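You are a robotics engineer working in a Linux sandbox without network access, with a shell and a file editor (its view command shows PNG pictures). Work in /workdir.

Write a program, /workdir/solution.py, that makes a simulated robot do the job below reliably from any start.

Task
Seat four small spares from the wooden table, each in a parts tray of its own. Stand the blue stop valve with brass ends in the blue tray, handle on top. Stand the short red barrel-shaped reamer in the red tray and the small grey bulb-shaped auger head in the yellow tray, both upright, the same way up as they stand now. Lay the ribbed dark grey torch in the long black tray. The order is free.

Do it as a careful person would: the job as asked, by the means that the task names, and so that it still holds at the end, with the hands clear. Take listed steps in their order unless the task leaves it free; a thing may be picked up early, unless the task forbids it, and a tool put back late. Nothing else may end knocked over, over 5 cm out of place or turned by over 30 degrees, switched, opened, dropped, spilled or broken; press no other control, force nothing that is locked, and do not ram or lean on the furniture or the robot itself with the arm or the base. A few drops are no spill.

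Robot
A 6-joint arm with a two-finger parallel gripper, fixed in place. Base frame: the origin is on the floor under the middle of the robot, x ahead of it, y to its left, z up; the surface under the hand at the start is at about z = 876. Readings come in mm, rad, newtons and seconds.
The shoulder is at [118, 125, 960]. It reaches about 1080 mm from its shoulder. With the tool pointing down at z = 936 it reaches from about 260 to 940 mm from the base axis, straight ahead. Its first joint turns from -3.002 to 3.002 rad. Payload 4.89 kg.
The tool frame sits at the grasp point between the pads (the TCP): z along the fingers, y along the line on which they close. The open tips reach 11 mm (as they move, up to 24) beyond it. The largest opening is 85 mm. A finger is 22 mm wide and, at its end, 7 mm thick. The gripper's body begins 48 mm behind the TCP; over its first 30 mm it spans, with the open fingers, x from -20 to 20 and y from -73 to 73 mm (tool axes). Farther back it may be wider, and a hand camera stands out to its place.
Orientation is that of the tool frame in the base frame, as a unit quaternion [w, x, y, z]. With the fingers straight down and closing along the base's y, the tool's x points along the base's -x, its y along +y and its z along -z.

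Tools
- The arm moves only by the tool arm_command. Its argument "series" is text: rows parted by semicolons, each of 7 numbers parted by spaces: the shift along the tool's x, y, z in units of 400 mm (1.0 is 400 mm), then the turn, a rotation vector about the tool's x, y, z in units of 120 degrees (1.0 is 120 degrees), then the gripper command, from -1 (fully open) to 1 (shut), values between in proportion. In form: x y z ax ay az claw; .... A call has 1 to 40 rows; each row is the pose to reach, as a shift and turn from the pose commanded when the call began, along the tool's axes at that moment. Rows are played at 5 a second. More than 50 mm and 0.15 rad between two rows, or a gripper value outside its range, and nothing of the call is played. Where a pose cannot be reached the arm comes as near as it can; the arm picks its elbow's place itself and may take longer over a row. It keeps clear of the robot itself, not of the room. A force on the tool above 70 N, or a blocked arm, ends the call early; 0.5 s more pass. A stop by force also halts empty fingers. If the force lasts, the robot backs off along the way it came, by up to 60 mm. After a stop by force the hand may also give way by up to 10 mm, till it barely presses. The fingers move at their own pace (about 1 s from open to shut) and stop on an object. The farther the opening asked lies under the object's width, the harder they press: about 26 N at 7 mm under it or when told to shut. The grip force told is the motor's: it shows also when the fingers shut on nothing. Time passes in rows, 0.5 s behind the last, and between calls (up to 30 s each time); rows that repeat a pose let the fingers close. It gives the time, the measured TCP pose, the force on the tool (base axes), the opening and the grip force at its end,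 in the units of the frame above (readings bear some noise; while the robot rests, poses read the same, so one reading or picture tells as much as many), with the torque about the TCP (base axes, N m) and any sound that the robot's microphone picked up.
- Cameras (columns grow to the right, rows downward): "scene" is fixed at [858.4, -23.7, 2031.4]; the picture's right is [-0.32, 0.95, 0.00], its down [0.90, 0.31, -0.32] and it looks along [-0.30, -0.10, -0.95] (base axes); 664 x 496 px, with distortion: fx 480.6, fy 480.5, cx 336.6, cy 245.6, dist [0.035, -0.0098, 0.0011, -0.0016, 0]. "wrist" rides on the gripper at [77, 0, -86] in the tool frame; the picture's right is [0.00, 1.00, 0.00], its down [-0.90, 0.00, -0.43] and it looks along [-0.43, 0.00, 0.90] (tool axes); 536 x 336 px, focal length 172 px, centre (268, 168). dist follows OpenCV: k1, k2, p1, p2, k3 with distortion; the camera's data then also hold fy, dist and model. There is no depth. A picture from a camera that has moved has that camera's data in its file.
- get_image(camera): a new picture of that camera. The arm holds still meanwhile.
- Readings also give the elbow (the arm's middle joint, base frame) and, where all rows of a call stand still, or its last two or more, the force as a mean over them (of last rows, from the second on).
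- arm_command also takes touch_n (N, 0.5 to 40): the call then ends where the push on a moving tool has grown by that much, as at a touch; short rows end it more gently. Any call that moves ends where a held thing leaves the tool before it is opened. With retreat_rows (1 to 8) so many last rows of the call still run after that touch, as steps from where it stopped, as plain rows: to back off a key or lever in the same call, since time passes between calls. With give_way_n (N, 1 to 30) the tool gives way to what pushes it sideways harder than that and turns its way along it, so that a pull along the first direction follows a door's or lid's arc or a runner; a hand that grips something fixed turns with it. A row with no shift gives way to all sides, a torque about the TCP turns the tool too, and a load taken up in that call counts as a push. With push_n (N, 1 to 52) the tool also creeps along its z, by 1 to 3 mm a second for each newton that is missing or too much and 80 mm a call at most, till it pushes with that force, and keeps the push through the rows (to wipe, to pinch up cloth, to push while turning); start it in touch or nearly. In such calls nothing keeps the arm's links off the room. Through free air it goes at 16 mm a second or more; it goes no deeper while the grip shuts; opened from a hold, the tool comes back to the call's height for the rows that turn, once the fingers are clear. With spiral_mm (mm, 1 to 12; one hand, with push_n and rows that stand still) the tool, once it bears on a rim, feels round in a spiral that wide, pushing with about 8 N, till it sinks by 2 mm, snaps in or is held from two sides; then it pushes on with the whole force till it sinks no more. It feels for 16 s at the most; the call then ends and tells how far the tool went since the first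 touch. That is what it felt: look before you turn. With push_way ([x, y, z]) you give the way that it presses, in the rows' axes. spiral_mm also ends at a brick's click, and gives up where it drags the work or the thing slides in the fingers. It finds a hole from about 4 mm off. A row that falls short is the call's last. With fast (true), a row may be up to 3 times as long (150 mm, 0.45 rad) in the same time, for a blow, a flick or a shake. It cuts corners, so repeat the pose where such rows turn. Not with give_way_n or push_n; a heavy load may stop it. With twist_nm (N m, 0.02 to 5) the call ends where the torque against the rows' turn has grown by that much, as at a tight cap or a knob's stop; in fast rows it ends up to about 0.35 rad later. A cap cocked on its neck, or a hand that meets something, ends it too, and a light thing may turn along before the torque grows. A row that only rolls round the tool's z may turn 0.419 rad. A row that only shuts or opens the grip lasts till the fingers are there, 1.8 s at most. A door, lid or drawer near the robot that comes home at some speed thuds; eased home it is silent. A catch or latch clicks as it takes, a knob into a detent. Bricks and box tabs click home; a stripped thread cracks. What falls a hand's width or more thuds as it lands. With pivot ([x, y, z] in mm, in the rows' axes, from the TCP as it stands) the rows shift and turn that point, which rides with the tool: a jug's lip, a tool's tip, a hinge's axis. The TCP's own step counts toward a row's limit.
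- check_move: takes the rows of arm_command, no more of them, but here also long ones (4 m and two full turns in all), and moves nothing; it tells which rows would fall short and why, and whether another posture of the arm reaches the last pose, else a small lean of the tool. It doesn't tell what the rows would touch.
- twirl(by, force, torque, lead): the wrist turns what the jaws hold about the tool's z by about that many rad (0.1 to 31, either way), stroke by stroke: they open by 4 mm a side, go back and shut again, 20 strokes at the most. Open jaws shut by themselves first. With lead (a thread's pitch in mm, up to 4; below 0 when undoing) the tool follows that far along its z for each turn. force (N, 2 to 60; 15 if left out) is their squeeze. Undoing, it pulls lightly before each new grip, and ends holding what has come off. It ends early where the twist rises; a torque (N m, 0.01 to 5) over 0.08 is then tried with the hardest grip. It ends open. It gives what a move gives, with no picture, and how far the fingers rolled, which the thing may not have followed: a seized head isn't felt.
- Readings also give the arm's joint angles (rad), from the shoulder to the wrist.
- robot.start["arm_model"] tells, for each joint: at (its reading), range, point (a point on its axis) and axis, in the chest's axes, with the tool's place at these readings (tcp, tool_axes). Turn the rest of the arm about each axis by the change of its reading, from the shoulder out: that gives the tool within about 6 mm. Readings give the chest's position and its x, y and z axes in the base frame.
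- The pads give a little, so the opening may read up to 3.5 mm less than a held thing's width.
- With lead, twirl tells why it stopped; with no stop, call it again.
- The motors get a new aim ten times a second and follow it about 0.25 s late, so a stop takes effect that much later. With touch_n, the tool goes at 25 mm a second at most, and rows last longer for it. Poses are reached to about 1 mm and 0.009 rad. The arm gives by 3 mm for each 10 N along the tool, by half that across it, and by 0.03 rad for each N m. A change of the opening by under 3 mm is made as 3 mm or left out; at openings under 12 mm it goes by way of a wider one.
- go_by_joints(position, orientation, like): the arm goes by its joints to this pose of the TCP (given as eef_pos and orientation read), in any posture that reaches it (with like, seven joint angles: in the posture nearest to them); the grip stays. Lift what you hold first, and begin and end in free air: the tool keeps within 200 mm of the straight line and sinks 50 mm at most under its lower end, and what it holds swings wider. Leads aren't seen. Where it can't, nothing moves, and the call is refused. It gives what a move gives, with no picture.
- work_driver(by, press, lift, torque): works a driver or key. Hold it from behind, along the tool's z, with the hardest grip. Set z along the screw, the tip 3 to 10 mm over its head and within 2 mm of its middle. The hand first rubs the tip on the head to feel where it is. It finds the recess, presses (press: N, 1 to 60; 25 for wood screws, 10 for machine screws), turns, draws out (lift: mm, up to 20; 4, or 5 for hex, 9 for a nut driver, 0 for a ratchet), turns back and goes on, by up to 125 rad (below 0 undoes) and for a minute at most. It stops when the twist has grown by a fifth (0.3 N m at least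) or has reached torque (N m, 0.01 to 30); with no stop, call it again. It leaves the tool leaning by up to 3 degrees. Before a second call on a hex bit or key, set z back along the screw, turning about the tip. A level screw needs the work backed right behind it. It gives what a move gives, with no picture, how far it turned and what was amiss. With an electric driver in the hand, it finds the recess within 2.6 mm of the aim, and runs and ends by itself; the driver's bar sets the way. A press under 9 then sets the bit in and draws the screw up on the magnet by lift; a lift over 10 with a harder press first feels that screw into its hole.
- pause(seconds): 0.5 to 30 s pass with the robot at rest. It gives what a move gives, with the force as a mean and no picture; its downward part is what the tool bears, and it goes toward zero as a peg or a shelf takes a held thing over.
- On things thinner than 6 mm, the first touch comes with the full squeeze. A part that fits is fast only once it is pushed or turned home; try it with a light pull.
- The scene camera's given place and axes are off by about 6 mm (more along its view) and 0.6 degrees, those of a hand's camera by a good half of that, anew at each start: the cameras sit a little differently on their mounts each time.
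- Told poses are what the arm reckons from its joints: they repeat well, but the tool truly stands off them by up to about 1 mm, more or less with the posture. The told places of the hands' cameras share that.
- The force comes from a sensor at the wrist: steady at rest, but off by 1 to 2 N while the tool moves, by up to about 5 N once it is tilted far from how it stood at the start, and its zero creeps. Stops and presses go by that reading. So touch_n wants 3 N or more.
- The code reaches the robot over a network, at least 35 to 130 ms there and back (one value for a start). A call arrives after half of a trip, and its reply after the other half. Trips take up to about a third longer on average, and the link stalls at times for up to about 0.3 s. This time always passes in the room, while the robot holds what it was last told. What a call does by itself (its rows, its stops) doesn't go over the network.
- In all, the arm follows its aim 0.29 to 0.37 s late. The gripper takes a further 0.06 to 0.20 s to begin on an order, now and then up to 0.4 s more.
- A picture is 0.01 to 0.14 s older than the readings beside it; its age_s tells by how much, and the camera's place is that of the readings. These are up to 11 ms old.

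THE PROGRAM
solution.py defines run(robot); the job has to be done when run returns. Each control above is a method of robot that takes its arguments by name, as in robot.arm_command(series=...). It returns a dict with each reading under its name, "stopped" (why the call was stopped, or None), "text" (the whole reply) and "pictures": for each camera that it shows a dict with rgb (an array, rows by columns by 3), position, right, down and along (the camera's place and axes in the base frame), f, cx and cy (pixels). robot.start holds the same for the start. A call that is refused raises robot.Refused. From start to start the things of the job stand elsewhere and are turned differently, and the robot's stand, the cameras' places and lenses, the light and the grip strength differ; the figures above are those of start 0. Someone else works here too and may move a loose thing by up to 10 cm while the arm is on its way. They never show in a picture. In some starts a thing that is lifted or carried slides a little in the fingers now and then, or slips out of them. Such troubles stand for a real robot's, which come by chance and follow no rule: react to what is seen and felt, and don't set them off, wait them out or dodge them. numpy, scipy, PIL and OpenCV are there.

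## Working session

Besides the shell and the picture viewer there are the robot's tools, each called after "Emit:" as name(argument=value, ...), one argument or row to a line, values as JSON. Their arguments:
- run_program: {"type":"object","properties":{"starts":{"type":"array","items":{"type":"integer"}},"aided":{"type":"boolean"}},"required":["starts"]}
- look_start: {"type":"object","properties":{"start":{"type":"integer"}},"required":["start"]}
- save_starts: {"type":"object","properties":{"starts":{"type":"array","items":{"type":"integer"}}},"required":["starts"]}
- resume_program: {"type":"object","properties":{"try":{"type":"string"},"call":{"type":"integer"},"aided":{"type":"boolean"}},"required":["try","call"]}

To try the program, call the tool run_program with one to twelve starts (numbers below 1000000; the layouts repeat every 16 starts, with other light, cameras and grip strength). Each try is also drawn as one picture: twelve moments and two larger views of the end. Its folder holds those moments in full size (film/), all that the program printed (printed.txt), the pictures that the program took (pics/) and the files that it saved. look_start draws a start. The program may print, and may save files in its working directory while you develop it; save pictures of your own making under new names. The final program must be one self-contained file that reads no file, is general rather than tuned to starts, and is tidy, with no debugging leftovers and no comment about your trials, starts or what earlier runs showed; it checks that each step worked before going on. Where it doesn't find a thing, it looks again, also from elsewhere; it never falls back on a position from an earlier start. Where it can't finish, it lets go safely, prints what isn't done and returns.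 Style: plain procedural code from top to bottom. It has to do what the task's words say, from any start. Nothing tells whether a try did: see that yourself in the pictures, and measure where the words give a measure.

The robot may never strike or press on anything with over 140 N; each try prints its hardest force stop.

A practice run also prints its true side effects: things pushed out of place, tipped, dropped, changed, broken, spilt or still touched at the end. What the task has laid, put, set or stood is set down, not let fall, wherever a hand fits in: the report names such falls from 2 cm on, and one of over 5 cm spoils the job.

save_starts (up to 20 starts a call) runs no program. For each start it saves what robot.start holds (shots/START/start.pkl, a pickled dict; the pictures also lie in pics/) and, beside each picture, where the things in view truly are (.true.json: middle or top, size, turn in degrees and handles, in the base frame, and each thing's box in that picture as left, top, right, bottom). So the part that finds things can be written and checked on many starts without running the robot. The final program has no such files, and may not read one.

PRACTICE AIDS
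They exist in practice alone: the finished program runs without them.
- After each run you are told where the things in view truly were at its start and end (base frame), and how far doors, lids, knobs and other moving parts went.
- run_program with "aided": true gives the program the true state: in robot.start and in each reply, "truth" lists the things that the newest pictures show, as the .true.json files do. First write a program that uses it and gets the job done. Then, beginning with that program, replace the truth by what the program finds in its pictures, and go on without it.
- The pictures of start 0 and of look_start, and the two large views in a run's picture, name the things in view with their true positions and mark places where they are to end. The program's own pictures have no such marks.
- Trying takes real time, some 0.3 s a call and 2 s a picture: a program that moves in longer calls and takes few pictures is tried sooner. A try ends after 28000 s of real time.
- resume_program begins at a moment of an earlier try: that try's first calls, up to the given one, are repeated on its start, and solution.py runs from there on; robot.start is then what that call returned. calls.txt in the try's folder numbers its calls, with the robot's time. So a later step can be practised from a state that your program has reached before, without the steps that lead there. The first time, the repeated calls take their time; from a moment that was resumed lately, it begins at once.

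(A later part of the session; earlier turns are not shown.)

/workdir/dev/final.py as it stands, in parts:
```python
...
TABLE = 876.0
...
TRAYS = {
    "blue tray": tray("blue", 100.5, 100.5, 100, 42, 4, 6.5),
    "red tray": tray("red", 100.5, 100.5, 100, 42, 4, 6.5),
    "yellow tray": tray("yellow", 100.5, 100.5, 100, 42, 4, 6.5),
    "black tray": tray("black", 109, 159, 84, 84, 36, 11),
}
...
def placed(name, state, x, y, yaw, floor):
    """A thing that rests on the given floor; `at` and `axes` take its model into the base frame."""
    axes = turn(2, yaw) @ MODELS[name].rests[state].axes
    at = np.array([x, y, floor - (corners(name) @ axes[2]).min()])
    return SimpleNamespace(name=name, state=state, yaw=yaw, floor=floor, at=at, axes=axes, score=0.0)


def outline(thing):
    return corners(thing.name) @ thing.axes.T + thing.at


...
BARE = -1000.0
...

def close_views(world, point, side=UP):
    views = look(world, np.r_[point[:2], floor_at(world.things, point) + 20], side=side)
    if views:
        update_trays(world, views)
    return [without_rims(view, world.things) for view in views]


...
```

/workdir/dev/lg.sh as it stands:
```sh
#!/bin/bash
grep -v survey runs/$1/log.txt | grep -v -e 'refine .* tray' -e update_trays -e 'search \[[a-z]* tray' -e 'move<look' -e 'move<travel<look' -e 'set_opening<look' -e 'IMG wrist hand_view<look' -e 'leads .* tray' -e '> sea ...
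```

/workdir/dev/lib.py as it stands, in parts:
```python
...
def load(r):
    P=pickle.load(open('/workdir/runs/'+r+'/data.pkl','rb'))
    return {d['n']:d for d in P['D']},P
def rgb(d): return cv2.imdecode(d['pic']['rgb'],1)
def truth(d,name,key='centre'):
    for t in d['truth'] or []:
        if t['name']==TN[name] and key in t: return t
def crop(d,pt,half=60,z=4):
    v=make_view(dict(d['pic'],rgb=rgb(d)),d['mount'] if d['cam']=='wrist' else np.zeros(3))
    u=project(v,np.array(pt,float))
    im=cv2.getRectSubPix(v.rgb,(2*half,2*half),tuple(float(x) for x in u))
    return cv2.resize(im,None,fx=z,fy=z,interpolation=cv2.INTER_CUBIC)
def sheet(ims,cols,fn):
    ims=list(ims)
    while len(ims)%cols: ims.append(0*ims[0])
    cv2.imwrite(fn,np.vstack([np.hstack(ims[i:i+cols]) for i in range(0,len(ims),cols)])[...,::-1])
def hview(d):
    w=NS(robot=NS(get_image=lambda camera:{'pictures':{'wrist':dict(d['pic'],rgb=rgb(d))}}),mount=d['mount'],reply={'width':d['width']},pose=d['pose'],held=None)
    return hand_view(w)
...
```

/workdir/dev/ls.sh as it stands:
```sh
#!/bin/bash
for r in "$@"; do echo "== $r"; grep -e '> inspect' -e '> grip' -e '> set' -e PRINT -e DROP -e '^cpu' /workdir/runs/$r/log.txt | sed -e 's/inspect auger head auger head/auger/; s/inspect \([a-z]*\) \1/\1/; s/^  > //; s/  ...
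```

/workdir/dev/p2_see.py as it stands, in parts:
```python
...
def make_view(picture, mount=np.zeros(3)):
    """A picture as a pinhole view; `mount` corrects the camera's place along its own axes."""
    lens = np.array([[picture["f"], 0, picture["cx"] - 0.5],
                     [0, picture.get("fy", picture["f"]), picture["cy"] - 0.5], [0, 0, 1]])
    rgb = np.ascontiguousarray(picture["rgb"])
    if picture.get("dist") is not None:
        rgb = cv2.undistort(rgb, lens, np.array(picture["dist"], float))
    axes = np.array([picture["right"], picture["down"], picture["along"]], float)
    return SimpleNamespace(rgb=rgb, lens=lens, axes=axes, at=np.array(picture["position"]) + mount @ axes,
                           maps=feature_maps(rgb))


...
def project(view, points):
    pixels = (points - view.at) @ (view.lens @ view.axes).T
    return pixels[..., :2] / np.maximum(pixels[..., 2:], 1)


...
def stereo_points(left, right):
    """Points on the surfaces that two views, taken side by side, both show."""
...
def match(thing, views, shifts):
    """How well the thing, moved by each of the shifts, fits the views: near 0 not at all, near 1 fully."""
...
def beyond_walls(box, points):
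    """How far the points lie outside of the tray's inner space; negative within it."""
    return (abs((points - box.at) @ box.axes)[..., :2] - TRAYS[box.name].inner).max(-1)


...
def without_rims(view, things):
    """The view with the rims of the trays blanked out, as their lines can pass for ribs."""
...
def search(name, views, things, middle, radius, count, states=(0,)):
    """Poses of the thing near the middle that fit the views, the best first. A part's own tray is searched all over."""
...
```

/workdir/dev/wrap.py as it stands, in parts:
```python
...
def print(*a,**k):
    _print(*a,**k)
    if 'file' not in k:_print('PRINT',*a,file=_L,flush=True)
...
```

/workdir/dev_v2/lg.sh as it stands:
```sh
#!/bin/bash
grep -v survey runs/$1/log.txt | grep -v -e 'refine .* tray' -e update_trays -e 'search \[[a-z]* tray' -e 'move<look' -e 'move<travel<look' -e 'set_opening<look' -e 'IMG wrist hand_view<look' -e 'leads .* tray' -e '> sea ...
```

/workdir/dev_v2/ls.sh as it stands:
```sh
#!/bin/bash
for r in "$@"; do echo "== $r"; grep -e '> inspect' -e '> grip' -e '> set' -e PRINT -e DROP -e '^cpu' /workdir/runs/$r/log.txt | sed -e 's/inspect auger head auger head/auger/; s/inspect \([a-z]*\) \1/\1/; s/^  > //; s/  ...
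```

```bash
cd /workdir; cat > dev/t16.py <<'E'
exec(open('/workdir/dev/lib.py').read())
ims=[]
for r in sys.argv[1:]:
    D,P=load(r)
    for k in ('clutter','heights'):
        h=P[k][60:360,100:520];im=cv2.applyColorMap(np.uint8(np.clip((h-TABLE+15)*1.1,0,255)),cv2.COLORMAP_TURBO);im[h==BARE]=0
        im[cv2.dilate(np.uint8(h>TABLE+108),np.ones((3,3)))>0]=(255,255,255)
        ims.append(cv2.resize(im[...,::-1],None,fx=1.5,fy=1.5,interpolation=0))
sheet(ims,2,'dev/o.png')
E
python3 dev/t16.py 016_start9 016_start22; dev/lg.sh 016_start22 200 | grep -A22 "grip pose \[ *709"
```

```text
  > grip pose [ 709.5 -109.7  906.2] [-170.3   35.    -8. ] space 14.8 lift 56 open 70.0 rights True
119 arm move<travel<pick_up<pick_up t300.0 [704.5, -103.0, 997.9] w 70.4 g 0.0 F [0.1, 0.2, 1.1] 
120 arm move<travel<pick_up<pick_up t305.3 [710.6, -117.5, 961.6] w 70.4 g 0.1 F [0.6, 0.8, 0.8] 
121 IMG wrist pick_up valve:[652.0, -116.0, 897.0] y-80 t98
  > refine valve s2 0.64 at [ 641.6 -117.8  897.8] yaw 100 err [-10.4  -1.8] z897 t98
122 arm feel_down<pick_up t308.9 [709.1, -109.8, 906.5] w 70.4 g 0.1 F [1.4, 1.6, 0.6] 
123 arm set_opening<pick_up t311.2 [709.2, -109.8, 906.8] w 51.3 g 32.9 F [1.2, 1.2, 0.6]  
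124 arm move<pick_up t312.9 [709.6, -109.7, 936.4] w 50.8 g 31.3 F [1.2, 1.3, -0.7] 
125 arm move<travel<deliver<seat t321.2 [420.3, -102.7, 1090.2] w 50.8 g 30.3 F [-0.3, -0.4, -1.3] 
126 IMG wrist deliver<seat<seat valve:[443.0, -72.0, 1038.0] y-39 t24
  > set pose [ 420.6 -102.8  969.2] [-129.5  -62.     0. ] space 7.4 lift 112 state 0 False
127 arm feel_down<set_down t324.1 [421.3, -102.8, 1055.3] w 50.8 g 30.4 F [0.9, -0.2, -1.7] stopped in row 9: touch
PRINT valve: it touched something on its way down
128 arm move<travel<deliver<seat t325.9 [419.7, -103.2, 1090.9] w 50.8 g 30.6 F [0.4, -0.7, -3.2] 
129 IMG wrist deliver<seat<seat valve:[443.0, -72.0, 1039.0] y-39 t25
  > set pose [ 420.6 -102.8  969.2] [-129.5  -62.     0. ] space 7.4 lift 112 state 0 False
130 arm feel_down<set_down t328.9 [420.1, -102.9, 1051.8] w 50.4 g 30.7 F [0.7, 0.3, -3.2] stopped in row 10: touch
PRINT valve: it touched something on its way down
131 arm move<travel<deliver<seat t330.7 [420.2, -102.7, 1089.8] w 50.4 g 30.4 F [1.0, 0.0, -2.4] 
132 IMG wrist deliver<seat<seat valve:[444.0, -71.0, 1038.0] y-38 t26
  > set pose [ 420.6 -102.8  969.2] [-129.5  -62.     0. ] space 7.4 lift 112 state 0 False
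133 arm feel_down<set_down t335.8 [420.9, -102.8, 999.9] w 50.4 g 30.9 F [0.4, 0.0, -1.8] 
134 arm feel_down<set_down t339.8 [420.1, -103.0, 963.4] w 50.4 g 31.2 F [0.3, 0.0, -0.6] stopped in row 17: touch
```

View /workdir/dev/o.png

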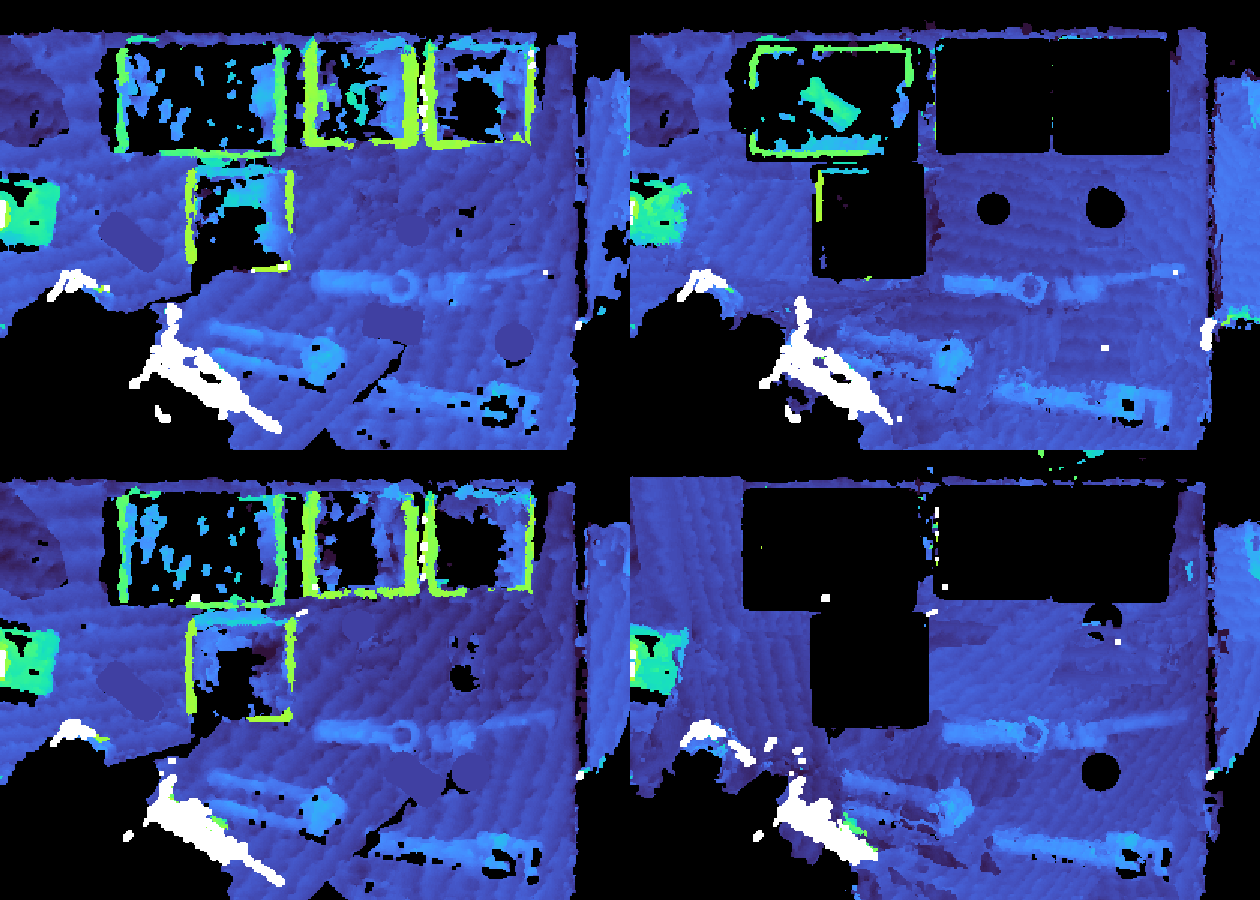

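```bash
cd /workdir; for s in 22 26 27 29 32 35 37 39; do echo "== $s"; dev/lg.sh 016_start$s 150 | awk '/inspect valve/{f=1} /inspect reamer/{f=0} f' | grep -e "inspect valve" -e "> grip" -e "> set" -e "IMG wrist deliver" -e PRINT -e DROP -e "feel_down<set_down" | sed -e 's/  */ /g; s/inspect valve valve/valve/; s/arm feel_down<set_down//; s/IMG wrist deliver<seat<seat//; s/lift [0-9]*//; s/reamer:.*//; s/auger head:.*//' | grep -v "it slipped"| tail -n +3; done
```

```text
== 22
DROP valve 20 26 [ 531.8 -103.5 1063.7]
 > valve s2 0.83 at [ 640.8 -120. 897.8] yaw 101 err [-11.2 -4. ] z897 t98
 > valve s2 0.80 at [ 641.1 -119.8 897.8] yaw 100 err [-10.9 -3.8] z897 t98
 > grip pose [ 709.5 -109.7 906.2] [-170.3 35. -8. ] space 14.8  open 70.0 rights True
126  valve:[443.0, -72.0, 1038.0] y-39 t24
 > set pose [ 420.6 -102.8 969.2] [-129.5 -62. 0. ] space 7.4  state 0 False
127  t324.1 [421.3, -102.8, 1055.3] w 50.8 g 30.4 F [0.9, -0.2, -1.7] stopped in row 9: touch
PRINT valve: it touched something on its way down
129  valve:[443.0, -72.0, 1039.0] y-39 t25
 > set pose [ 420.6 -102.8 969.2] [-129.5 -62. 0. ] space 7.4  state 0 False
130  t328.9 [420.1, -102.9, 1051.8] w 50.4 g 30.7 F [0.7, 0.3, -3.2] stopped in row 10: touch
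PRINT valve: it touched something on its way down
132  valve:[444.0, -71.0, 1038.0] y-38 t26
 > set pose [ 420.6 -102.8 969.2] [-129.5 -62. 0. ] space 7.4  state 0 False
133  t335.8 [420.9, -102.8, 999.9] w 50.4 g 30.9 F [0.4, 0.0, -1.8] 
134  t339.8 [420.1, -103.0, 963.4] w 50.4 g 31.2 F [0.3, 0.0, -0.6] stopped in row 17: touch
 > valve s2 0.61 at [ 423.1 -100.8 901.8] yaw 326 err [5.1 9.2] z901 t97
 > grip pose [ 391.5 -150.9 909.3] [-124. 10. -8.] space 12.0  open 70.0 rights False
 > set pose [671.1 -21.3 905.8] [64. 10. 0.] space 24.0  state 2 False
153  t404.0 [671.4, -21.1, 915.3] w 49.9 g 30.8 F [0.7, 0.2, -0.1] stopped in row 12: touch
154  t405.4 [671.6, -21.0, 914.8] w 49.9 g 31.0 F [0.2, 0.3, -1.5] stopped in row 4: touch
 > valve s2 0.81 at [646.3 -74.2 897.8] yaw 154 err [ -4.7 -11.2] z897 t98
 > grip pose [677.3 -12.4 904. ] [-116. 35. -4.] space 14.5  open 70.0 rights True
168  valve:[437.0, -78.0, 1035.0] y140 t3
 > set pose [426.6 -92.7 970.2] [-128.2 -62. 0. ] space 8.3  state 0 False
169  t454.1 [426.8, -93.0, 1000.5] w 50.4 g 31.7 F [0.6, -0.1, -1.8] 
170  t457.7 [426.6, -93.0, 969.5] w 50.4 g 31.2 F [0.6, -0.2, -0.3] stopped in row 15: touch
 > valve s0 0.59 at [439.1 -76.9 902. ] yaw 140 err [0.1 1.1] z912 t0
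== 26
DROP valve 15 24 [ 552.4 -95.8 1070. ]
 > valve s2 0.76 at [664.1 -42.7 897.8] yaw 110 err [-5.9 -1.7] z897 t98
 > valve s2 0.79 at [665.1 -43.7 897.8] yaw 110 err [-4.9 -2.7] z897 t98
 > grip pose [732.1 -18.2 902.4] [ 20.3 -50. -4. ] space 5.4  open 70.0 rights True
109  valve:[422.0, -128.0, 1027.0] y-80 t1
 > set pose [ 436. -126.3 972.1] [-173.8 47. -0. ] space 12.0  state 0 False
110  t274.6 [436.2, -126.6, 1002.1] w 50.4 g 37.9 F [0.1, 0.1, -1.6] 
111  t277.6 [435.6, -126.3, 977.2] w 50.4 g 38.9 F [0.2, 0.5, -0.3] stopped in row 13: touch
 > valve s0 0.58 at [ 420.4 -127.5 902. ] yaw 100 err [-0.6 0.5] z912 t0
== 27
DROP valve 12 29 [ 659.9 -13.7 1160. ]
 > valve s2 0.65 at [570.8 8.5 897.8] yaw 82 err [-10.2 0.5] z897 t98
 > valve s2 0.70 at [570.8 7.3 897.8] yaw 83 err [-10.2 -0.7] z897 t98
 > grip pose [641.9 -2. 902.4] [ -7. -50. 4.] space 8.4  open 70.0 rights True
131  valve:[416.0, -133.0, 1033.0] y-10 t7
 > set pose [ 415.1 -153.6 972.1] [80.7 47. 0. ] space 12.0  state 0 False
132  t335.6 [415.1, -153.5, 1002.1] w 50.3 g 39.8 F [0.5, -1.2, -1.0] 
133  t338.9 [414.8, -153.3, 974.2] w 50.3 g 39.4 F [1.2, -0.8, 0.1] stopped in row 14: touch
 > valve s0 0.53 at [ 419.5 -132.3 902. ] yaw 173 err [ 0.5 -0.3] z912 t0
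== 29
DROP valve 16 27 [ 591.1 -61.6 1023.1]
 > valve s2 0.79 at [671. -50.1 897.8] yaw 101 err [-7. -2.1] z897 t98
 > grip pose [738.9 -36.9 901.7] [-169. 35. 0.] space 13.1  open 70.0 rights True
DROP valve 34 35 [ 431.4 -95. 1091.7]
 > valve s0 0.54 at [468. -89.6 902. ] yaw 138 err [-0. -1.6] z912 t0
 > grip pose [469.6 -94.2 948. ] [-42.3 -15. 8. ] space 12.0  open 48.0 rights True
 > set pose [ 437.5 -131. 948.3] [-49.8 -15. 0. ] space 24.0  state 0 True
129  t319.0 [437.5, -131.0, 947.7] w 29.2 g 40.1 F [-0.3, -0.4, -1.2] stopped in row 13: touch
 > valve s0 0.51 at [ 435.6 -127.3 902. ] yaw 128 err [1.6 0.7] z912 t0
== 32
DROP valve 9 24 [ 685. -73.8 1058.7]
 > valve s1 0.68 at [755.8 -74.9 898. ] yaw 93 err [-7.2 1.1] z904 t61
 > grip pose [799.9 -72.9 943.8] [-177.3 10. 0. ] space 18.1  open 70.0 rights True
 > valve s2 0.77 at [664.3 -45.8 897.8] yaw 127 err [-7.7 -5.8] z897 t98
 > valve s2 0.80 at [664.8 -45.5 897.8] yaw 125 err [-7.2 -5.5] z897 t98
 > grip pose [721.2 -5.5 901.7] [-144.7 35. 0. ] space 12.3  open 70.0 rights True
93  valve:[461.0, -108.0, 1032.0] y-53 t1
 > set pose [ 452.3 -114.1 970. ] [-143.6 -62. 0. ] space 8.1  state 0 False
94  t232.1 [452.6, -114.2, 1000.1] w 50.1 g 40.9 F [-0.8, -0.7, 1.0] 
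95  t235.6 [452.6, -114.3, 971.1] w 50.1 g 40.3 F [0.4, -1.0, 1.7] stopped in row 14: touch
 > valve s0 0.58 at [ 462.2 -108.4 902. ] yaw 127 err [ 0.2 -0.4] z912 t0
== 35
DROP valve 10 22 [ 649. 11.5 1012.5]
 > valve s0 0.68 at [665.6 19.2 898. ] yaw 71 err [0.6 0.2] z908 t0
 > grip pose [665.6 19.2 939. ] [-109. 0. 0.] space 24.0  open 48.0 rights True
DROP valve 12 17 [ 492.6 -82. 1064. ]
 > valve s2 0.80 at [592.3 -60.1 897.8] yaw 37 err [-5.7 8.9] z897 t98
 > valve s2 0.80 at [591.8 -60.8 897.8] yaw 37 err [-6.2 8.2] z897 t98
 > grip pose [ 633.6 -117. 901.3] [126.7 40. 0. ] space 24.0  open 70.0 rights True
91  valve:[366.0, -166.0, 1033.0] y-56 t1
 > set pose [ 376.6 -159. 970.7] [ 34.4 -57. -0. ] space 12.0  state 0 False
92  t248.3 [376.9, -159.1, 1000.5] w 50.0 g 27.0 F [-0.6, 1.1, 2.0] 
93  t251.9 [376.6, -159.1, 970.7] w 50.0 g 27.2 F [-0.4, 0.5, 3.1] stopped in row 15: touch
 > valve s0 0.55 at [ 367.3 -165.7 902. ] yaw 127 err [0.3 0.3] z912 t0
== 37
DROP valve 16 24 [ 523.9 -47.8 1070. ]
 > valve s0 0.78 at [550.3 -49.8 898. ] yaw 98 err [-0.7 1.2] z908 t0
 > grip pose [550.5 -49.8 960.1] [ 8. -5. 0.] space 12.0  open 70.0 rights True
DROP valve 7 10 [ 457.3 -67.1 1080.7]
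 > valve s2 0.83 at [590.4 -15.5 897.8] yaw 142 err [-3.6 -6.5] z897 t98
 > valve s2 0.80 at [590. -15.1 897.8] yaw 142 err [-4. -6.1] z897 t98
 > grip pose [633.5 39.8 901.3] [-128.3 40. 0. ] space 18.0  open 70.0 rights True
149  valve:[451.0, -51.0, 1029.0] y-47 t2
 > set pose [440.2 -62.8 971.3] [-136.8 -57. 0. ] space 13.1  state 0 False
150  t384.5 [440.2, -63.1, 1001.5] w 49.9 g 36.6 F [3.0, -1.5, -6.2] 
151  t387.6 [440.0, -63.0, 975.3] w 49.9 g 36.6 F [3.2, -1.6, -5.0] stopped in row 13: touch
 > valve s0 0.59 at [452.8 -51.1 902. ] yaw 131 err [ 0.8 -0.1] z912 t0
== 39
DROP valve 20 27 [ 555.9 -45. 1064.7]
 > valve s2 0.76 at [616.6 -64.8 897.8] yaw 89 err [-16.4 3.2] z897 t98
 > valve s2 0.76 at [618.4 -64.8 897.8] yaw 87 err [-14.6 3.2] z897 t98
 > grip pose [687.4 -68.8 904. ] [-182.7 35. -4. ] space 16.0  open 70.0 rights True
124  valve:[385.0, -35.0, 1036.0] y-141 t1
 > set pose [394.7 -45.7 969.5] [-47.1 -62. 0. ] space 9.0  state 0 False
125  t312.2 [394.7, -45.3, 1000.0] w 50.7 g 38.7 F [-3.3, 0.0, -2.0] 
126  t316.0 [394.9, -45.3, 966.8] w 50.7 g 38.8 F [-3.1, 0.5, 0.6] stopped in row 16: touch
 > valve s0 0.53 at [388. -33.4 902. ] yaw 40 err [3. 1.6] z912 t0
```

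```bash
cd /workdir; cat > dev/t17.py <<'E'
exec(open('/workdir/dev/lib.py').read())
r,name,lo,hi=sys.argv[1],sys.argv[2],int(sys.argv[3]),int(sys.argv[4])
D,P=load(r);ims=[];last=None
ds=[d for d in D.values() if lo<=d['n']<=hi and d['cam']=='wrist']
for d in ds:
    t=truth(d,name)
    if t: last=t['centre']
    if last is None: continue
    if 'look' in d['who'] and ds.index(d)+1<len(ds) and ds[ds.index(d)+1]['n']==d['n']+2 and 'look' in ds[ds.index(d)+1]['who'] and np.linalg.norm(ds[ds.index(d)+1]['pose'][3:]-d['pose'][3:])<.02 and np.linalg.norm(ds[ds.index(d)+1]['pose'][:3]-d['pose'][:3])<50: continue
    im=crop(d,last,50,2).copy();cv2.putText(im,f"{d['n']} {'' if t else '?'}{last[0]:.0f},{last[1]:.0f}",(2,12),0,.45,(255,255,255),1);ims.append(im)
sheet(ims[:24],6,'dev/o.png')
E
grep -n -e "inspect reamer" -e DROP runs/016_start32/log.txt | cut -c1-40 | head -3; grep -B3 "inspect reamer" runs/016_start32/log.txt | grep IMG | cut -d' ' -f1 | xargs; python3 dev/t17.py 016_start32 reamer 110 215
```

```text
84:DROP valve 9 24 [ 685.   -73.8 1058.7
159:104 IMG wrist hand_view<look<close_v
161:106 IMG wrist hand_view<look<close_v
104 106 144 146 148 150 152 154
```

View /workdir/dev/o.png

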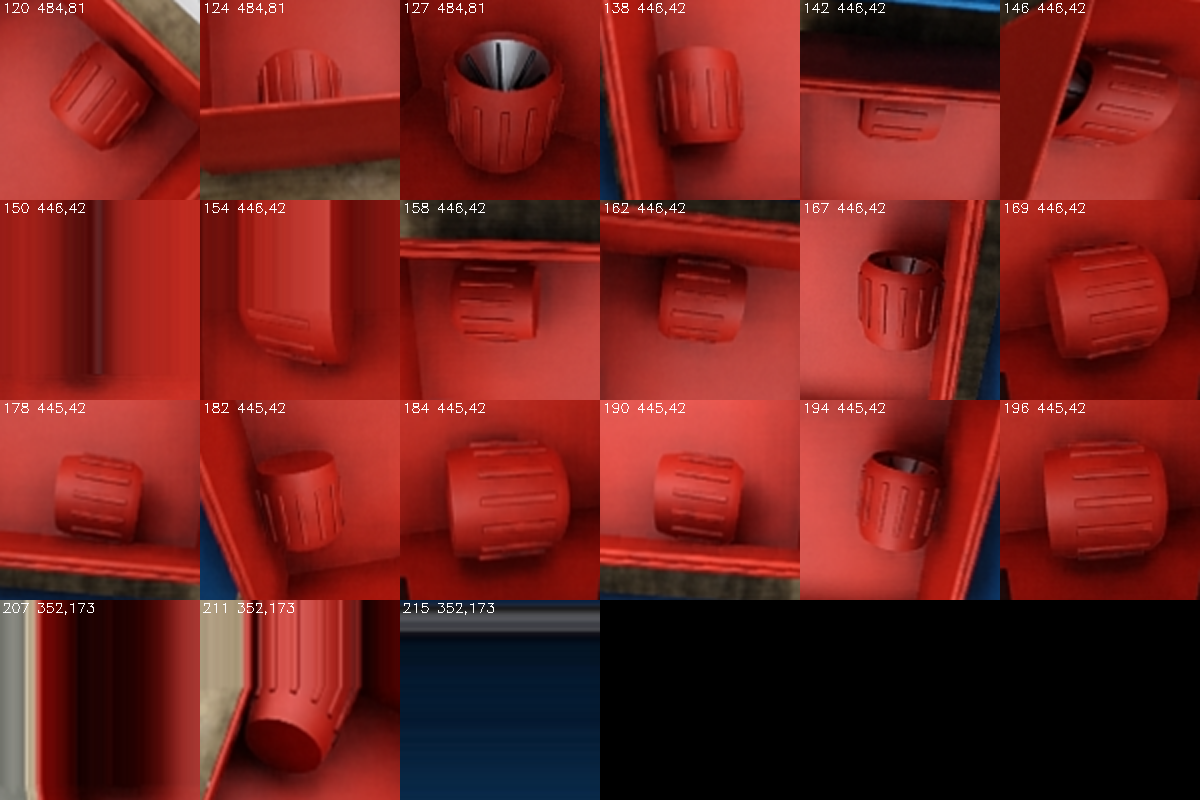

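```bash
cd /workdir; cat > dev/t18.py <<'E'
exec(open('/workdir/dev/lib.py').read())
D,P=load('016_start32');ims=[]
for a,b in((136,138),(156,158),(176,178),(188,190)):
    things={k:NS(**v) for k,v in D[b]['things'].items()}
    vs=[without_rims(hview(D[k]),things) for k in(a,b)]
    t=truth(D[b],'reamer');print(a,'tray',things['red tray'].at,'cam',vs[0].at,vs[1].at)
    for y in range(30,48,3):
        print('  y',y,['%.2f'%match(placed('reamer',1,t['centre'][0],y,yaw,880),vs,np.zeros((1,3)))[0] for yaw in(0,np.pi)],end='')
    print()
    for v in vs:
        u=project(v,np.array(t['centre'],float));im=cv2.resize(cv2.getRectSubPix(np.uint8(v.rgb*(0.5+0.5*v.maps['seen'][...,None])),(90,90),tuple(map(float,u))),None,fx=3.5,fy=3.5,interpolation=cv2.INTER_CUBIC)
        for y,c in((42,(0,255,0)),(33,(255,255,0))):
            p=(project(v,outline(placed('reamer',1,t['centre'][0],y,0,880)))-u+45)*3.5
            cv2.polylines(im,[cv2.convexHull(np.int32(p))],True,c,1)
        ims.append(im)
    print([(x.state,x.at,round(x.score,2)) for x in search('reamer',vs,things,np.array([460,70,900.]),190,5,range(3))[:5]])
sheet(ims,4,'dev/o.png')
E
python3 dev/t18.py
```

```text
136 tray [420.7 111.5 876. ] cam [ 485.8  108.4 1143.1] [ 481.7   63.9 1143.6]
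  y 30 ['0.49', '0.51']  y 33 ['0.53', '0.55']  y 36 ['0.46', '0.50']  y 39 ['0.46', '0.50']  y 42 ['0.55', '0.57']  y 45 ['0.45', '0.52']
[(1, array([446.7,  42.5, 905.5]), np.float64(0.59)), (1, array([497.2,  48. , 905.5]), np.float64(0.51)), (1, array([582.8, 209.3, 901.5]), np.float64(0.5)), (2, array([445.7,  45.5, 905.1]), np.float64(0.4)), (2, array([493.7, 236.7, 901.1]), np.float64(0.32))]
156 tray [419.9 113.1 876. ] cam [ 353.3   12.5 1139.1] [ 395.3   14.1 1138.9]
  y 30 ['0.29', '0.25']  y 33 ['0.31', '0.29']  y 36 ['0.37', '0.31']  y 39 ['0.41', '0.35']  y 42 ['0.43', '0.41']  y 45 ['0.45', '0.46']
[(1, array([447.4,  45.1, 905.5]), np.float64(0.56)), (1, array([446.9,  45.6, 905.5]), np.float64(0.54)), (2, array([541. , 137.3, 901.1]), np.float64(0.4)), (2, array([368.3,  53.3, 905.1]), np.float64(0.38)), (2, array([368.4,  53.6, 905.1]), np.float64(0.38))]
176 tray [419. 114. 876.] cam [ 426.7   35.7 1143.7] [ 470.    41.  1143.6]
  y 30 ['0.64', '0.61']  y 33 ['0.63', '0.68']  y 36 ['0.67', '0.65']  y 39 ['0.67', '0.72']  y 42 ['0.77', '0.73']  y 45 ['0.64', '0.68']
[(1, array([445.5,  42.5, 905.5]), np.float64(0.9)), (1, array([445.5,  43. , 905.5]), np.float64(0.84)), (1, array([351. ,  46.3, 905.5]), np.float64(0.54)), (2, array([381.2,  39.3, 905.1]), np.float64(0.38)), (2, array([443.5,  43.5, 905.1]), np.float64(0.36))]
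188 tray [417.4 106.5 876. ] cam [ 425.3   27.1 1144.5] [ 468.8   30.9 1143. ]
  y 30 ['0.65', '0.62']  y 33 ['0.61', '0.68']  y 36 ['0.72', '0.68']  y 39 ['0.65', '0.69']  y 42 ['0.57', '0.60']  y 45 ['0.58', '0.55']
[(1, array([445.4,  37. , 905.5]), np.float64(0.81)), (1, array([444.9,  37. , 905.5]), np.float64(0.76)), (1, array([350.5,  40. , 905.5]), np.float64(0.56)), (2, array([375.7,  37.5, 905.1]), np.float64(0.37)), (2, array([375.2, 123.2, 905.1]), np.float64(0.32))]
```

View /workdir/dev/o.png

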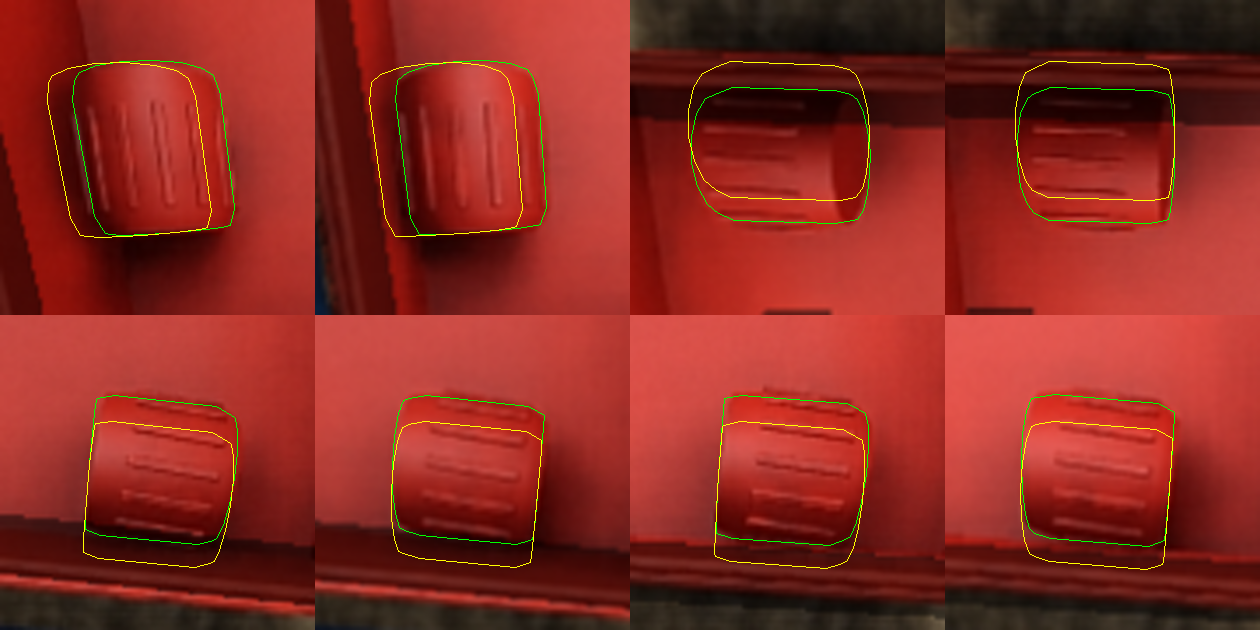

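```bash
cd /workdir; dev/lg.sh 016_start32 170 | awk '/DROP reamer/{f=1} /inspect torch/{f=0} f' | grep -v refine | grep -A7 "> grip" | cut -c1-150; for s in 26 27 29 35 37 39; do dev/ls.sh 016_start$s | awk '/^==/{print} /DROP reamer/{f=1} /^torch/{f=0} f' | grep -v slipped; done
```

```text
  > grip pose [479.1  86.2 919.3] [  2.7  25.  -24. ] space 18.0 lift 62 open 71.0 rights True
125 arm move<travel<pick_up<pick_up t319.2 [478.1, 114.6, 981.3] w 85.1 g 0.0 F [-1.7, -1.6, 0.7] 
126 arm set_opening<pick_up t320.5 [478.0, 114.6, 981.4] w 71.1 g 0.1 F [-1.9, -1.7, 0.8]  
127 IMG wrist pick_up valve:[462.0, -108.0, 912.0] y-54 t0 reamer:[484.0, 81.0, 907.0] y-90 t90
128 arm feel_down<pick_up t324.5 [479.1, 86.3, 919.3] w 71.1 g 0.0 F [-1.7, -1.6, 2.1] 
129 arm set_opening<pick_up t326.2 [479.2, 86.2, 919.7] w 52.1 g 39.9 F [-1.6, -2.0, 1.3]  
130 arm move<pick_up t328.0 [478.8, 86.3, 949.2] w 52.1 g 40.3 F [-1.3, -1.8, -0.7] 
131 arm move<travel<deliver<seat t331.4 [511.9, 83.1, 1040.6] w 16.8 g 1.3 F [-1.5, -1.6, 0.7] stopped in row 12: the held thing left the tool; the co
--
  > grip pose [442.1  46.7 918.9] [-90.  15.  18.] space 12.0 lift 59 open 70.0 rights False
168 arm move<travel<pick_up<pick_up t439.8 [423.0, 46.6, 977.6] w 70.3 g 0.2 F [-0.5, -1.3, 0.8] 
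169 IMG wrist pick_up valve:[462.0, -108.0, 912.0] y-54 t0 reamer:[446.0, 42.0, 907.0] y-92 t90
170 arm feel_down<pick_up t443.6 [442.2, 46.9, 919.4] w 70.3 g 0.1 F [-1.1, -1.5, 0.5] 
171 arm set_opening<pick_up t445.7 [442.1, 46.9, 920.3] w 57.1 g 38.0 F [-1.8, -0.9, 3.6]  
172 arm set_opening<pick_up t447.2 [442.0, 47.0, 919.3] w 70.0 g 0.0 F [-1.4, -1.4, 0.6]  
PRINT reamer: the fingers did not close on it
  > inspect reamer reamer s1 0.75 at [444.9  32.6 905.5] yaw -3 err [-0.1 -9.4] z907 t90
  > grip pose [442.8  34.5 915.5] [-92.7  10.   12. ] space 6.0 lift 59 open 70.0 rights False
183 arm move<travel<pick_up<pick_up t479.0 [430.4, 34.7, 974.5] w 70.0 g 0.1 F [-0.6, -0.9, 1.2] 
184 IMG wrist pick_up valve:[462.0, -108.0, 912.0] y-54 t0 reamer:[445.0, 42.0, 907.0] y-94 t90
PRINT reamer: it is no longer where it was seen
  > inspect reamer reamer s1 0.82 at [444.9  34.6 905.5] yaw -4 err [-0.1 -7.4] z907 t90
  > grip pose [443.9  36.1 913.3] [-94.  10.   8.] space 8.1 lift 59 open 70.0 rights False
195 arm move<travel<pick_up<pick_up t510.2 [435.8, 37.1, 972.0] w 70.0 g 0.1 F [-1.1, -0.8, 0.6] 
196 IMG wrist pick_up valve:[462.0, -108.0, 912.0] y-54 t0 reamer:[445.0, 42.0, 907.0] y-94 t90
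197 arm feel_down<pick_up t513.8 [444.2, 35.3, 913.3] w 70.0 g 0.1 F [-1.0, -0.8, 1.6] 
198 arm set_opening<pick_up t516.1 [444.1, 35.4, 913.7] w 50.1 g 40.5 F [-1.1, -0.8, 1.7]  
199 arm move<pick_up t517.9 [443.5, 36.3, 943.7] w 50.1 g 40.1 F [-0.5, -0.4, 0.1] 
200 arm move<travel<deliver<seat t528.5 [505.0, -19.8, 1039.6] w 9.2 g 1.1 F [-1.0, -0.4, 1.2] stopped in row 10: the held thing left the tool; the co
201 arm set_opening<check_hold<move<travel t529.6 [504.8, -19.7, 1039.7] w 0.0 g 31.3 F [-1.3, -0.3, 1.2]  
== 016_start26
DROP reamer 14 25 [595 91 1000]
reamer s0 0.81 at [615 76 901] yaw 0 err [-0 0] z901 t0
grip [615 76 902] [-142 0 0 ] space 18 open 70 r True
set [407 100 906] [-139 -0 0 ] space 18 state 0 True
reamer s0 0.69 at [407 99 905] yaw 0 err [-0 -1] z905 t0
== 016_start27
DROP reamer 17 22 [472 125 1040 ]
reamer s1 0.60 at [448 144 905] yaw -3 err [-0 -0] z907 t90
grip [444 143 917] [87 5 -18 ] space 14 open 70 r False
PRINT reamer: the fingers did not close on it
reamer s1 0.72 at [448 146 905] yaw 177 err [1 -0] z906 t90
grip [448 141 916] [-3 0 24] space 18 open 71 r False
set [620 -50 913] [-77 -0 0 ] space 18 state 1 False
reamer s1 1.02 at [619 -49 901] yaw 101 err [-2 -1] z903 t90
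grip [616 -44 914] [-79 25 8] space 14 open 71 r True
set [632 -22 906] [12 -65 0 ] space 12 state 0 False
reamer s0 0.95 at [619 -26 901] yaw 0 err [-1 -1] z901 t0
grip [619 -26 902] [-52 0 0 ] space 24 open 70 r True
set [420 101 906] [-49 -0 0 ] space 18 state 0 True
reamer s0 0.63 at [417 100 905] yaw 0 err [-2 -1] z905 t0
== 016_start29
DROP reamer 25 26 [428 113 1027]
reamer s0 0.60 at [477 143 905] yaw 0 err [1 -0] z905 t0
grip [467 136 927] [-143 -30 0 ] space 6 open 70 r True
reamer s0 0.63 at [446 122 905] yaw 0 err [2 0] z905 t0
grip [446 122 907] [-144 -5 0 ] space 18 open 70 r True
set [420 105 907] [-140 -5 0 ] space 21 state 0 True
reamer s0 0.66 at [421 103 905] yaw 0 err [2 -0] z905 t0
== 016_start35
DROP reamer 20 28 [570 121 1027]
reamer s0 0.93 at [586 99 901] yaw 0 err [-0 0] z901 t0
grip [590 92 914] [-60 -35 0 ] space 18 open 70 r True
set [426 133 918] [-109 -35 0 ] space 17 state 0 False
reamer s0 0.66 at [429 141 905] yaw 0 err [0 0] z905 t0
== 016_start37
DROP reamer 18 26 [576 150 1027]
reamer s0 0.94 at [592 142 901] yaw 0 err [1 -1] z901 t0
grip [592 142 902] [-136 0 0 ] space 18 open 70 r True
set [408 152 906] [-132 -0 0] space 18 state 0 True
reamer s0 0.64 at [409 153 905] yaw 0 err [0 -1 ] z905 t0
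== 016_start39
DROP reamer 25 26 [432 158 1027]
reamer s0 0.62 at [435 133 905] yaw 0 err [4 3] z905 t0
reamer s0 0.66 at [434 132 905] yaw 0 err [3 2] z905 t0
grip [434 132 907] [-53 5 0 ] space 18 open 70 r True
set [419 139 907] [-57 5 0 ] space 18 state 0 True
reamer s0 0.67 at [422 141 905] yaw 0 err [3 1] z905 t0
```

```bash
cd /workdir; cat > dev/t19.py <<'E'
exec(open('/workdir/dev/lib.py').read())
import glob,os
rows=[]
for r in sorted(glob.glob('runs/01[56]*')):
    if not os.path.exists(r+'/data.pkl'): continue
    D,P=load(r[5:]);ds=list(D.values())
    for a,b,c in zip(ds,ds[1:],ds[2:]):
        if 'close_views' in a['who'] and b['n']==a['n']+2 and 'close_views' in b['who'] and np.linalg.norm(a['pose'][3:]-b['pose'][3:])<.02 and 35<np.linalg.norm(a['pose'][:3]-b['pose'][:3])<50:
            cam=(np.array(a['pic']['position'])+b['pic']['position'])/2
            for n in TRAYS:
                t=truth(b,n,'top')
                if t and n in c['things'] and not np.allclose(c['things'][n]['at'],b['things'][n]['at']):
                    e=c['things'][n]['at'][:2]-t['top'][:2]
                    rows.append((list(TRAYS).index(n),abs(cam[:2]-t['top'][:2]).max(),abs(e).max(),c['things'][n]['score'],*e))
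rows=np.array(rows)
for k,n in enumerate(TRAYS):
    for lo,hi in((0,45),(45,90),(90,250)):
        q=rows[(rows[:,0]==k)&(rows[:,1]>lo)&(rows[:,1]<=hi)]
        if len(q):print(n,lo,hi,len(q),'err pct',np.percentile(q[:,2],[50,90,100]),'score %.2f'%np.median(q[:,3]),'mean',q[:,4:].mean(0))
E
python3 dev/t19.py
```

```text
blue tray 0 45 25 err pct [4.3 5.9 7.2] score 0.74 mean [-0.7 -0.1]
blue tray 45 90 6 err pct [4.4 5.6 6.7] score 0.66 mean [1.4 2.3]
blue tray 90 250 23 err pct [3.  5.1 5.7] score 0.64 mean [-1.2  0. ]
red tray 0 45 29 err pct [ 4.6 11.  34.1] score 0.69 mean [ 0.6 -2.1]
red tray 45 90 13 err pct [3.5 4.6 4.9] score 0.64 mean [ 0.  -2.4]
red tray 90 250 16 err pct [2.9 5.2 6. ] score 0.75 mean [-0.7 -0.4]
yellow tray 0 45 31 err pct [ 3.2  6.4 32. ] score 0.71 mean [ 0.8 -1. ]
yellow tray 45 90 7 err pct [3.3 4.7 5.4] score 0.65 mean [-0.4 -0.3]
yellow tray 90 250 11 err pct [2.4 3.9 6.4] score 0.66 mean [-1.4 -0.4]
black tray 0 45 10 err pct [1.9 3.6 4.2] score 0.63 mean [-1.  -0.3]
black tray 45 90 7 err pct [ 1.9  6.6 10.3] score 0.57 mean [ 1.  -2.9]
black tray 90 250 3 err pct [1.3 1.6 1.6] score 0.79 mean [0.9 0.6]
```

```bash
cd /workdir; cat > dev/t20.py <<'E'
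exec(open('/workdir/dev/lib.py').read())
import glob,os
cases=[]
for r in sorted(glob.glob('runs/01[56]*')):
    if not os.path.exists(r+'/data.pkl'): continue
    D,P=load(r[5:]);ds=list(D.values())
    for a,b,c in zip([ds[0]]+ds,ds,ds[1:]):
        pair='close_views' in a['who'] and b['n']==a['n']+2 and 'close_views' in b['who'] and np.linalg.norm(a['pose'][3:]-b['pose'][3:])<.02 and 35<np.linalg.norm(a['pose'][:3]-b['pose'][:3])<50
        if pair or 'deliver' in b['who']:
            cam=np.array(b['pic']['position'])
            for n in TRAYS:
                t=truth(b,n,'top')
                if t and n in b['things'] and beyond_walls(NS(**b['things'][n]),cam)<90:
                    cases.append(dict(r=r[5:],n=n,ds=[a,b] if pair else [b],true=(*t['top'][:2],np.radians(t['yaw']+90)),old=b['things'][n],new=c['things'][n]))
pickle.dump(cases,open('dev/traycases.pkl','wb'));print(len(cases))
err=lambda c,k:abs(c[k]['at'][:2]-c['true'][:2]).max()
ims=[]
for c in sorted(cases,key=lambda c:err(c,'old')-err(c,'new'))[:6]:
    d=c['ds'][-1];print(c['r'],c['n'],d['n'],d['who'][:30],c['old']['at'],c['new']['at'],round(c['new']['score'],2),np.degrees(c['new']['yaw']),c['true'])
    v=hview(d);im=v.rgb.copy()
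    for th,col in((placed(c['n'],0,*c['true'],TABLE),(0,255,0)),(NS(**c['new']),(255,255,255))):
        for _,p in TRAYS[c['n']].pieces[1:]:
            p=p[p[:,2]>10][[0,1,3,2]]@th.axes.T+th.at
            cv2.polylines(im,[np.int32(project(v,p))],True,col,1)
    ims.append(im)
sheet(ims,2,'dev/o.png')
E
python3 dev/t20.py
```

```text
298
015_start24 yellow tray 46 hand_view<look<close_views<ins [ 686.2 -371.1  876. ] [ 702.  -371.1  876. ] 0.57 180.0 (670.0, -370.0, np.float64(0.0))
015_start7 red tray 159 hand_view<look<close_views<ins [433.  156.3 876. ] [447.2 162.1 876. ] 0.61 180.0 (420.0, 160.0, np.float64(0.0))
015_start24 yellow tray 37 hand_view<deliver<seat [ 678.7 -361.1  876. ] [ 686.2 -371.1  876. ] 0.57 180.0 (670.0, -370.0, np.float64(0.0))
016_start29 yellow tray 77 hand_view<deliver<seat<seat [ 668.5 -369.9  876. ] [ 678.5 -367.4  876. ] 0.49 90.0 (670.0, -370.0, np.float64(0.0))
016_start27 yellow tray 44 hand_view<look<close_views<ins [ 675.3 -379.6  876. ] [ 685.3 -376.2  876. ] 0.59 269.16666666666663 (670.0, -370.0, np.float64(0.0))
015_start19 yellow tray 37 hand_view<deliver<seat [ 670.6 -368.7  876. ] [ 663.1 -368.7  876. ] 0.62 0.0 (670.0, -370.0, np.float64(0.0))
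```

View /workdir/dev/o.png

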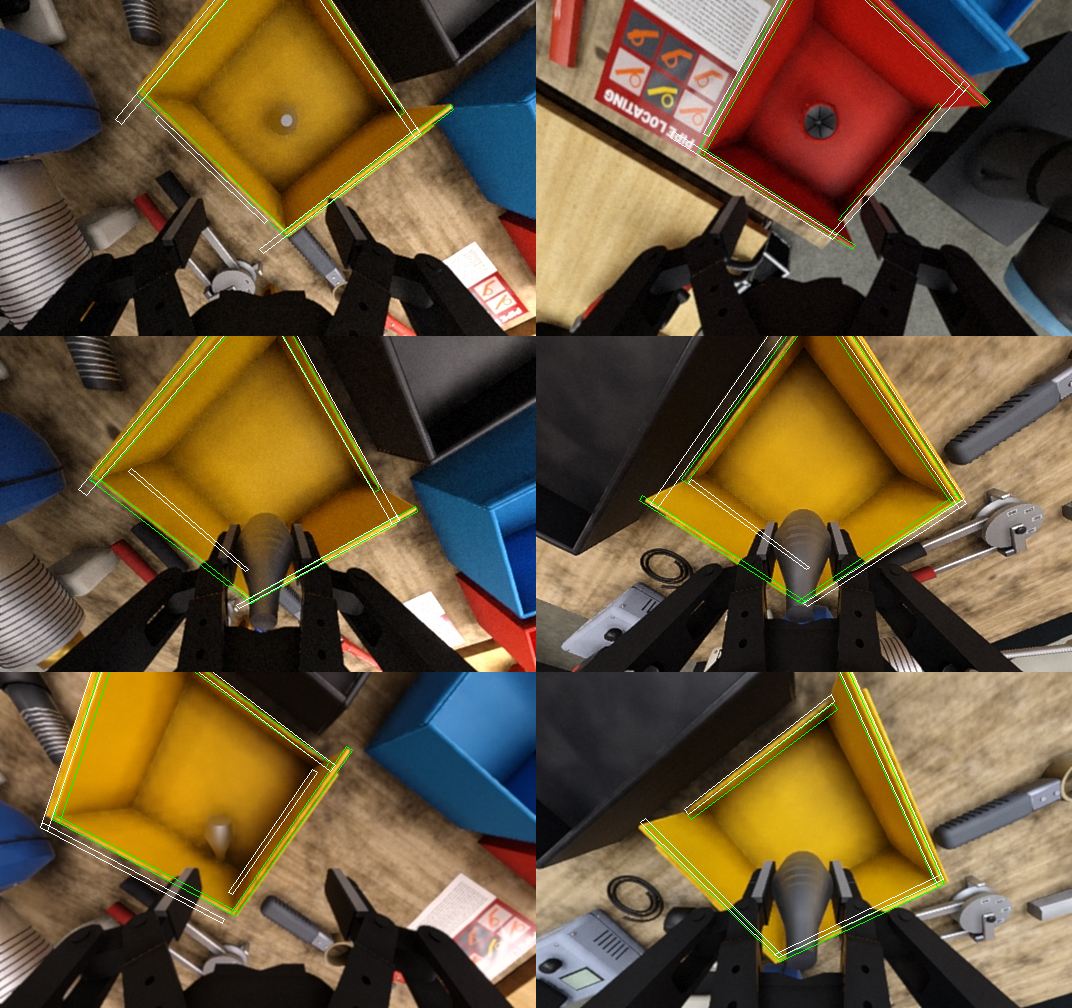

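```bash
cd /workdir; cat > dev/t21.py <<'E'
exec(open('/workdir/dev/lib.py').read())
import glob,os
for r in sorted(glob.glob('runs/01[56]*')):
    if not os.path.exists(r+'/data.pkl'): continue
    D,P=load(r[5:]);ds=list(D.values());o=[]
    mount=ds[-1]['mount']
    prs=[(a,b) for a,b in zip(ds,ds[1:]) if 'look' in a['who'] and 'look' in b['who'] and b['n']==a['n']+2 and np.linalg.norm(a['pose'][3:]-b['pose'][3:])<.02 and 35<np.linalg.norm(a['pose'][:3]-b['pose'][:3])<65]
    for a,b in prs[3:6]+prs[6:12:2]:
        v=[hview(dict(x,mount=mount)) for x in(a,b)];p=stereo_points(*v)
        p=p[(abs(p[:,2]-TABLE)<9)&(np.linalg.norm(p[:,:2]-v[0].at[:2],axis=1)<200)]
        o.append(np.median(p[:,2])-TABLE)
    print(r[5:],'f %.0f'%ds[0]['pic']['f'],mount,np.array(o))
E
python3 dev/t21.py
```

```text
015_start1 f 172 [ 5.  -0.4  0.2] [3.  3.4 0.8 2.3 1.3 1.5]
015_start12 f 172 [ 1.9 -0.1 -4.8] [1.9 3.7 1.9 2.7 2.  1.1]
015_start14 f 172 [-2.4 -4.3  3.9] [2.1 2.7 0.8 2.2 2.3 1.9]
015_start15 f 172 [-0.8  1.4 -2.1] [ 1.   0.8  2.8  0.9 -1.2  0.1]
015_start18 f 172 [-1.   0.1 -2.3] [1.3 0.7 2.9 1.7 0.5 2.3]
015_start19 f 172 [-1.1 -2.9 -0.1] [5.8 6.7 6.6 5.7 7.8 5.1]
015_start21 f 172 [-1.7 -0.2 -3.2] [5.7 6.3 6.7 7.4 7.2 5. ]
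015_start24 f 172 [ 0.  -1.   0.4] [ 0.9  1.  -1.1 -1.   1.5  0.9]
015_start4 f 172 [ 0.5 -5.6  4.4] [0.8 4.7 1.4 3.3 4.1 2.4]
015_start7 f 172 [ 0.6  1.2 -5.6] [ 2.5  1.  -0.   1.1  2.1  0.2]
016_start22 f 172 [-0.8 -0.2  0.7] [1.9 0.7 4.3 4.8 2.4 3.7]
016_start26 f 172 [-5.2  1.3 -0.8] [4.  2.9 3.6 1.6 2.6 4.1]
016_start27 f 172 [2.1 1.2 3.3] [2.6 3.  1.3 3.4 0.9 0.4]
016_start29 f 172 [ 2.3  1.2 -1.5] [0.8 1.5 2.3 2.  2.2 2.4]
016_start32 f 172 [ 0.6  4.5 -2. ] [ 4.4  0.7  1.3 -0.6  3.7  3.3]
016_start34 f 172 [ 1.  -0.7 -0.7] [0.9 1.  1.7 1.9 3.1]
016_start35 f 172 [-1.2  0.1 -3.6] [2.9 2.4 1.6 1.4 3.2 2. ]
016_start37 f 172 [-1.6  3.5  3.5] [1.6 1.8 2.4 0.6 3.7 2.8]
016_start39 f 172 [ 4.8 -1.2 -2.7] [-2.  -1.6 -2.8 -3.1 -3.1 -1.8]
016_start9 f 172 [ 1.6  4.6 -4. ] [4.2 4.6 5.6 5.4 4.6 4.5]
```

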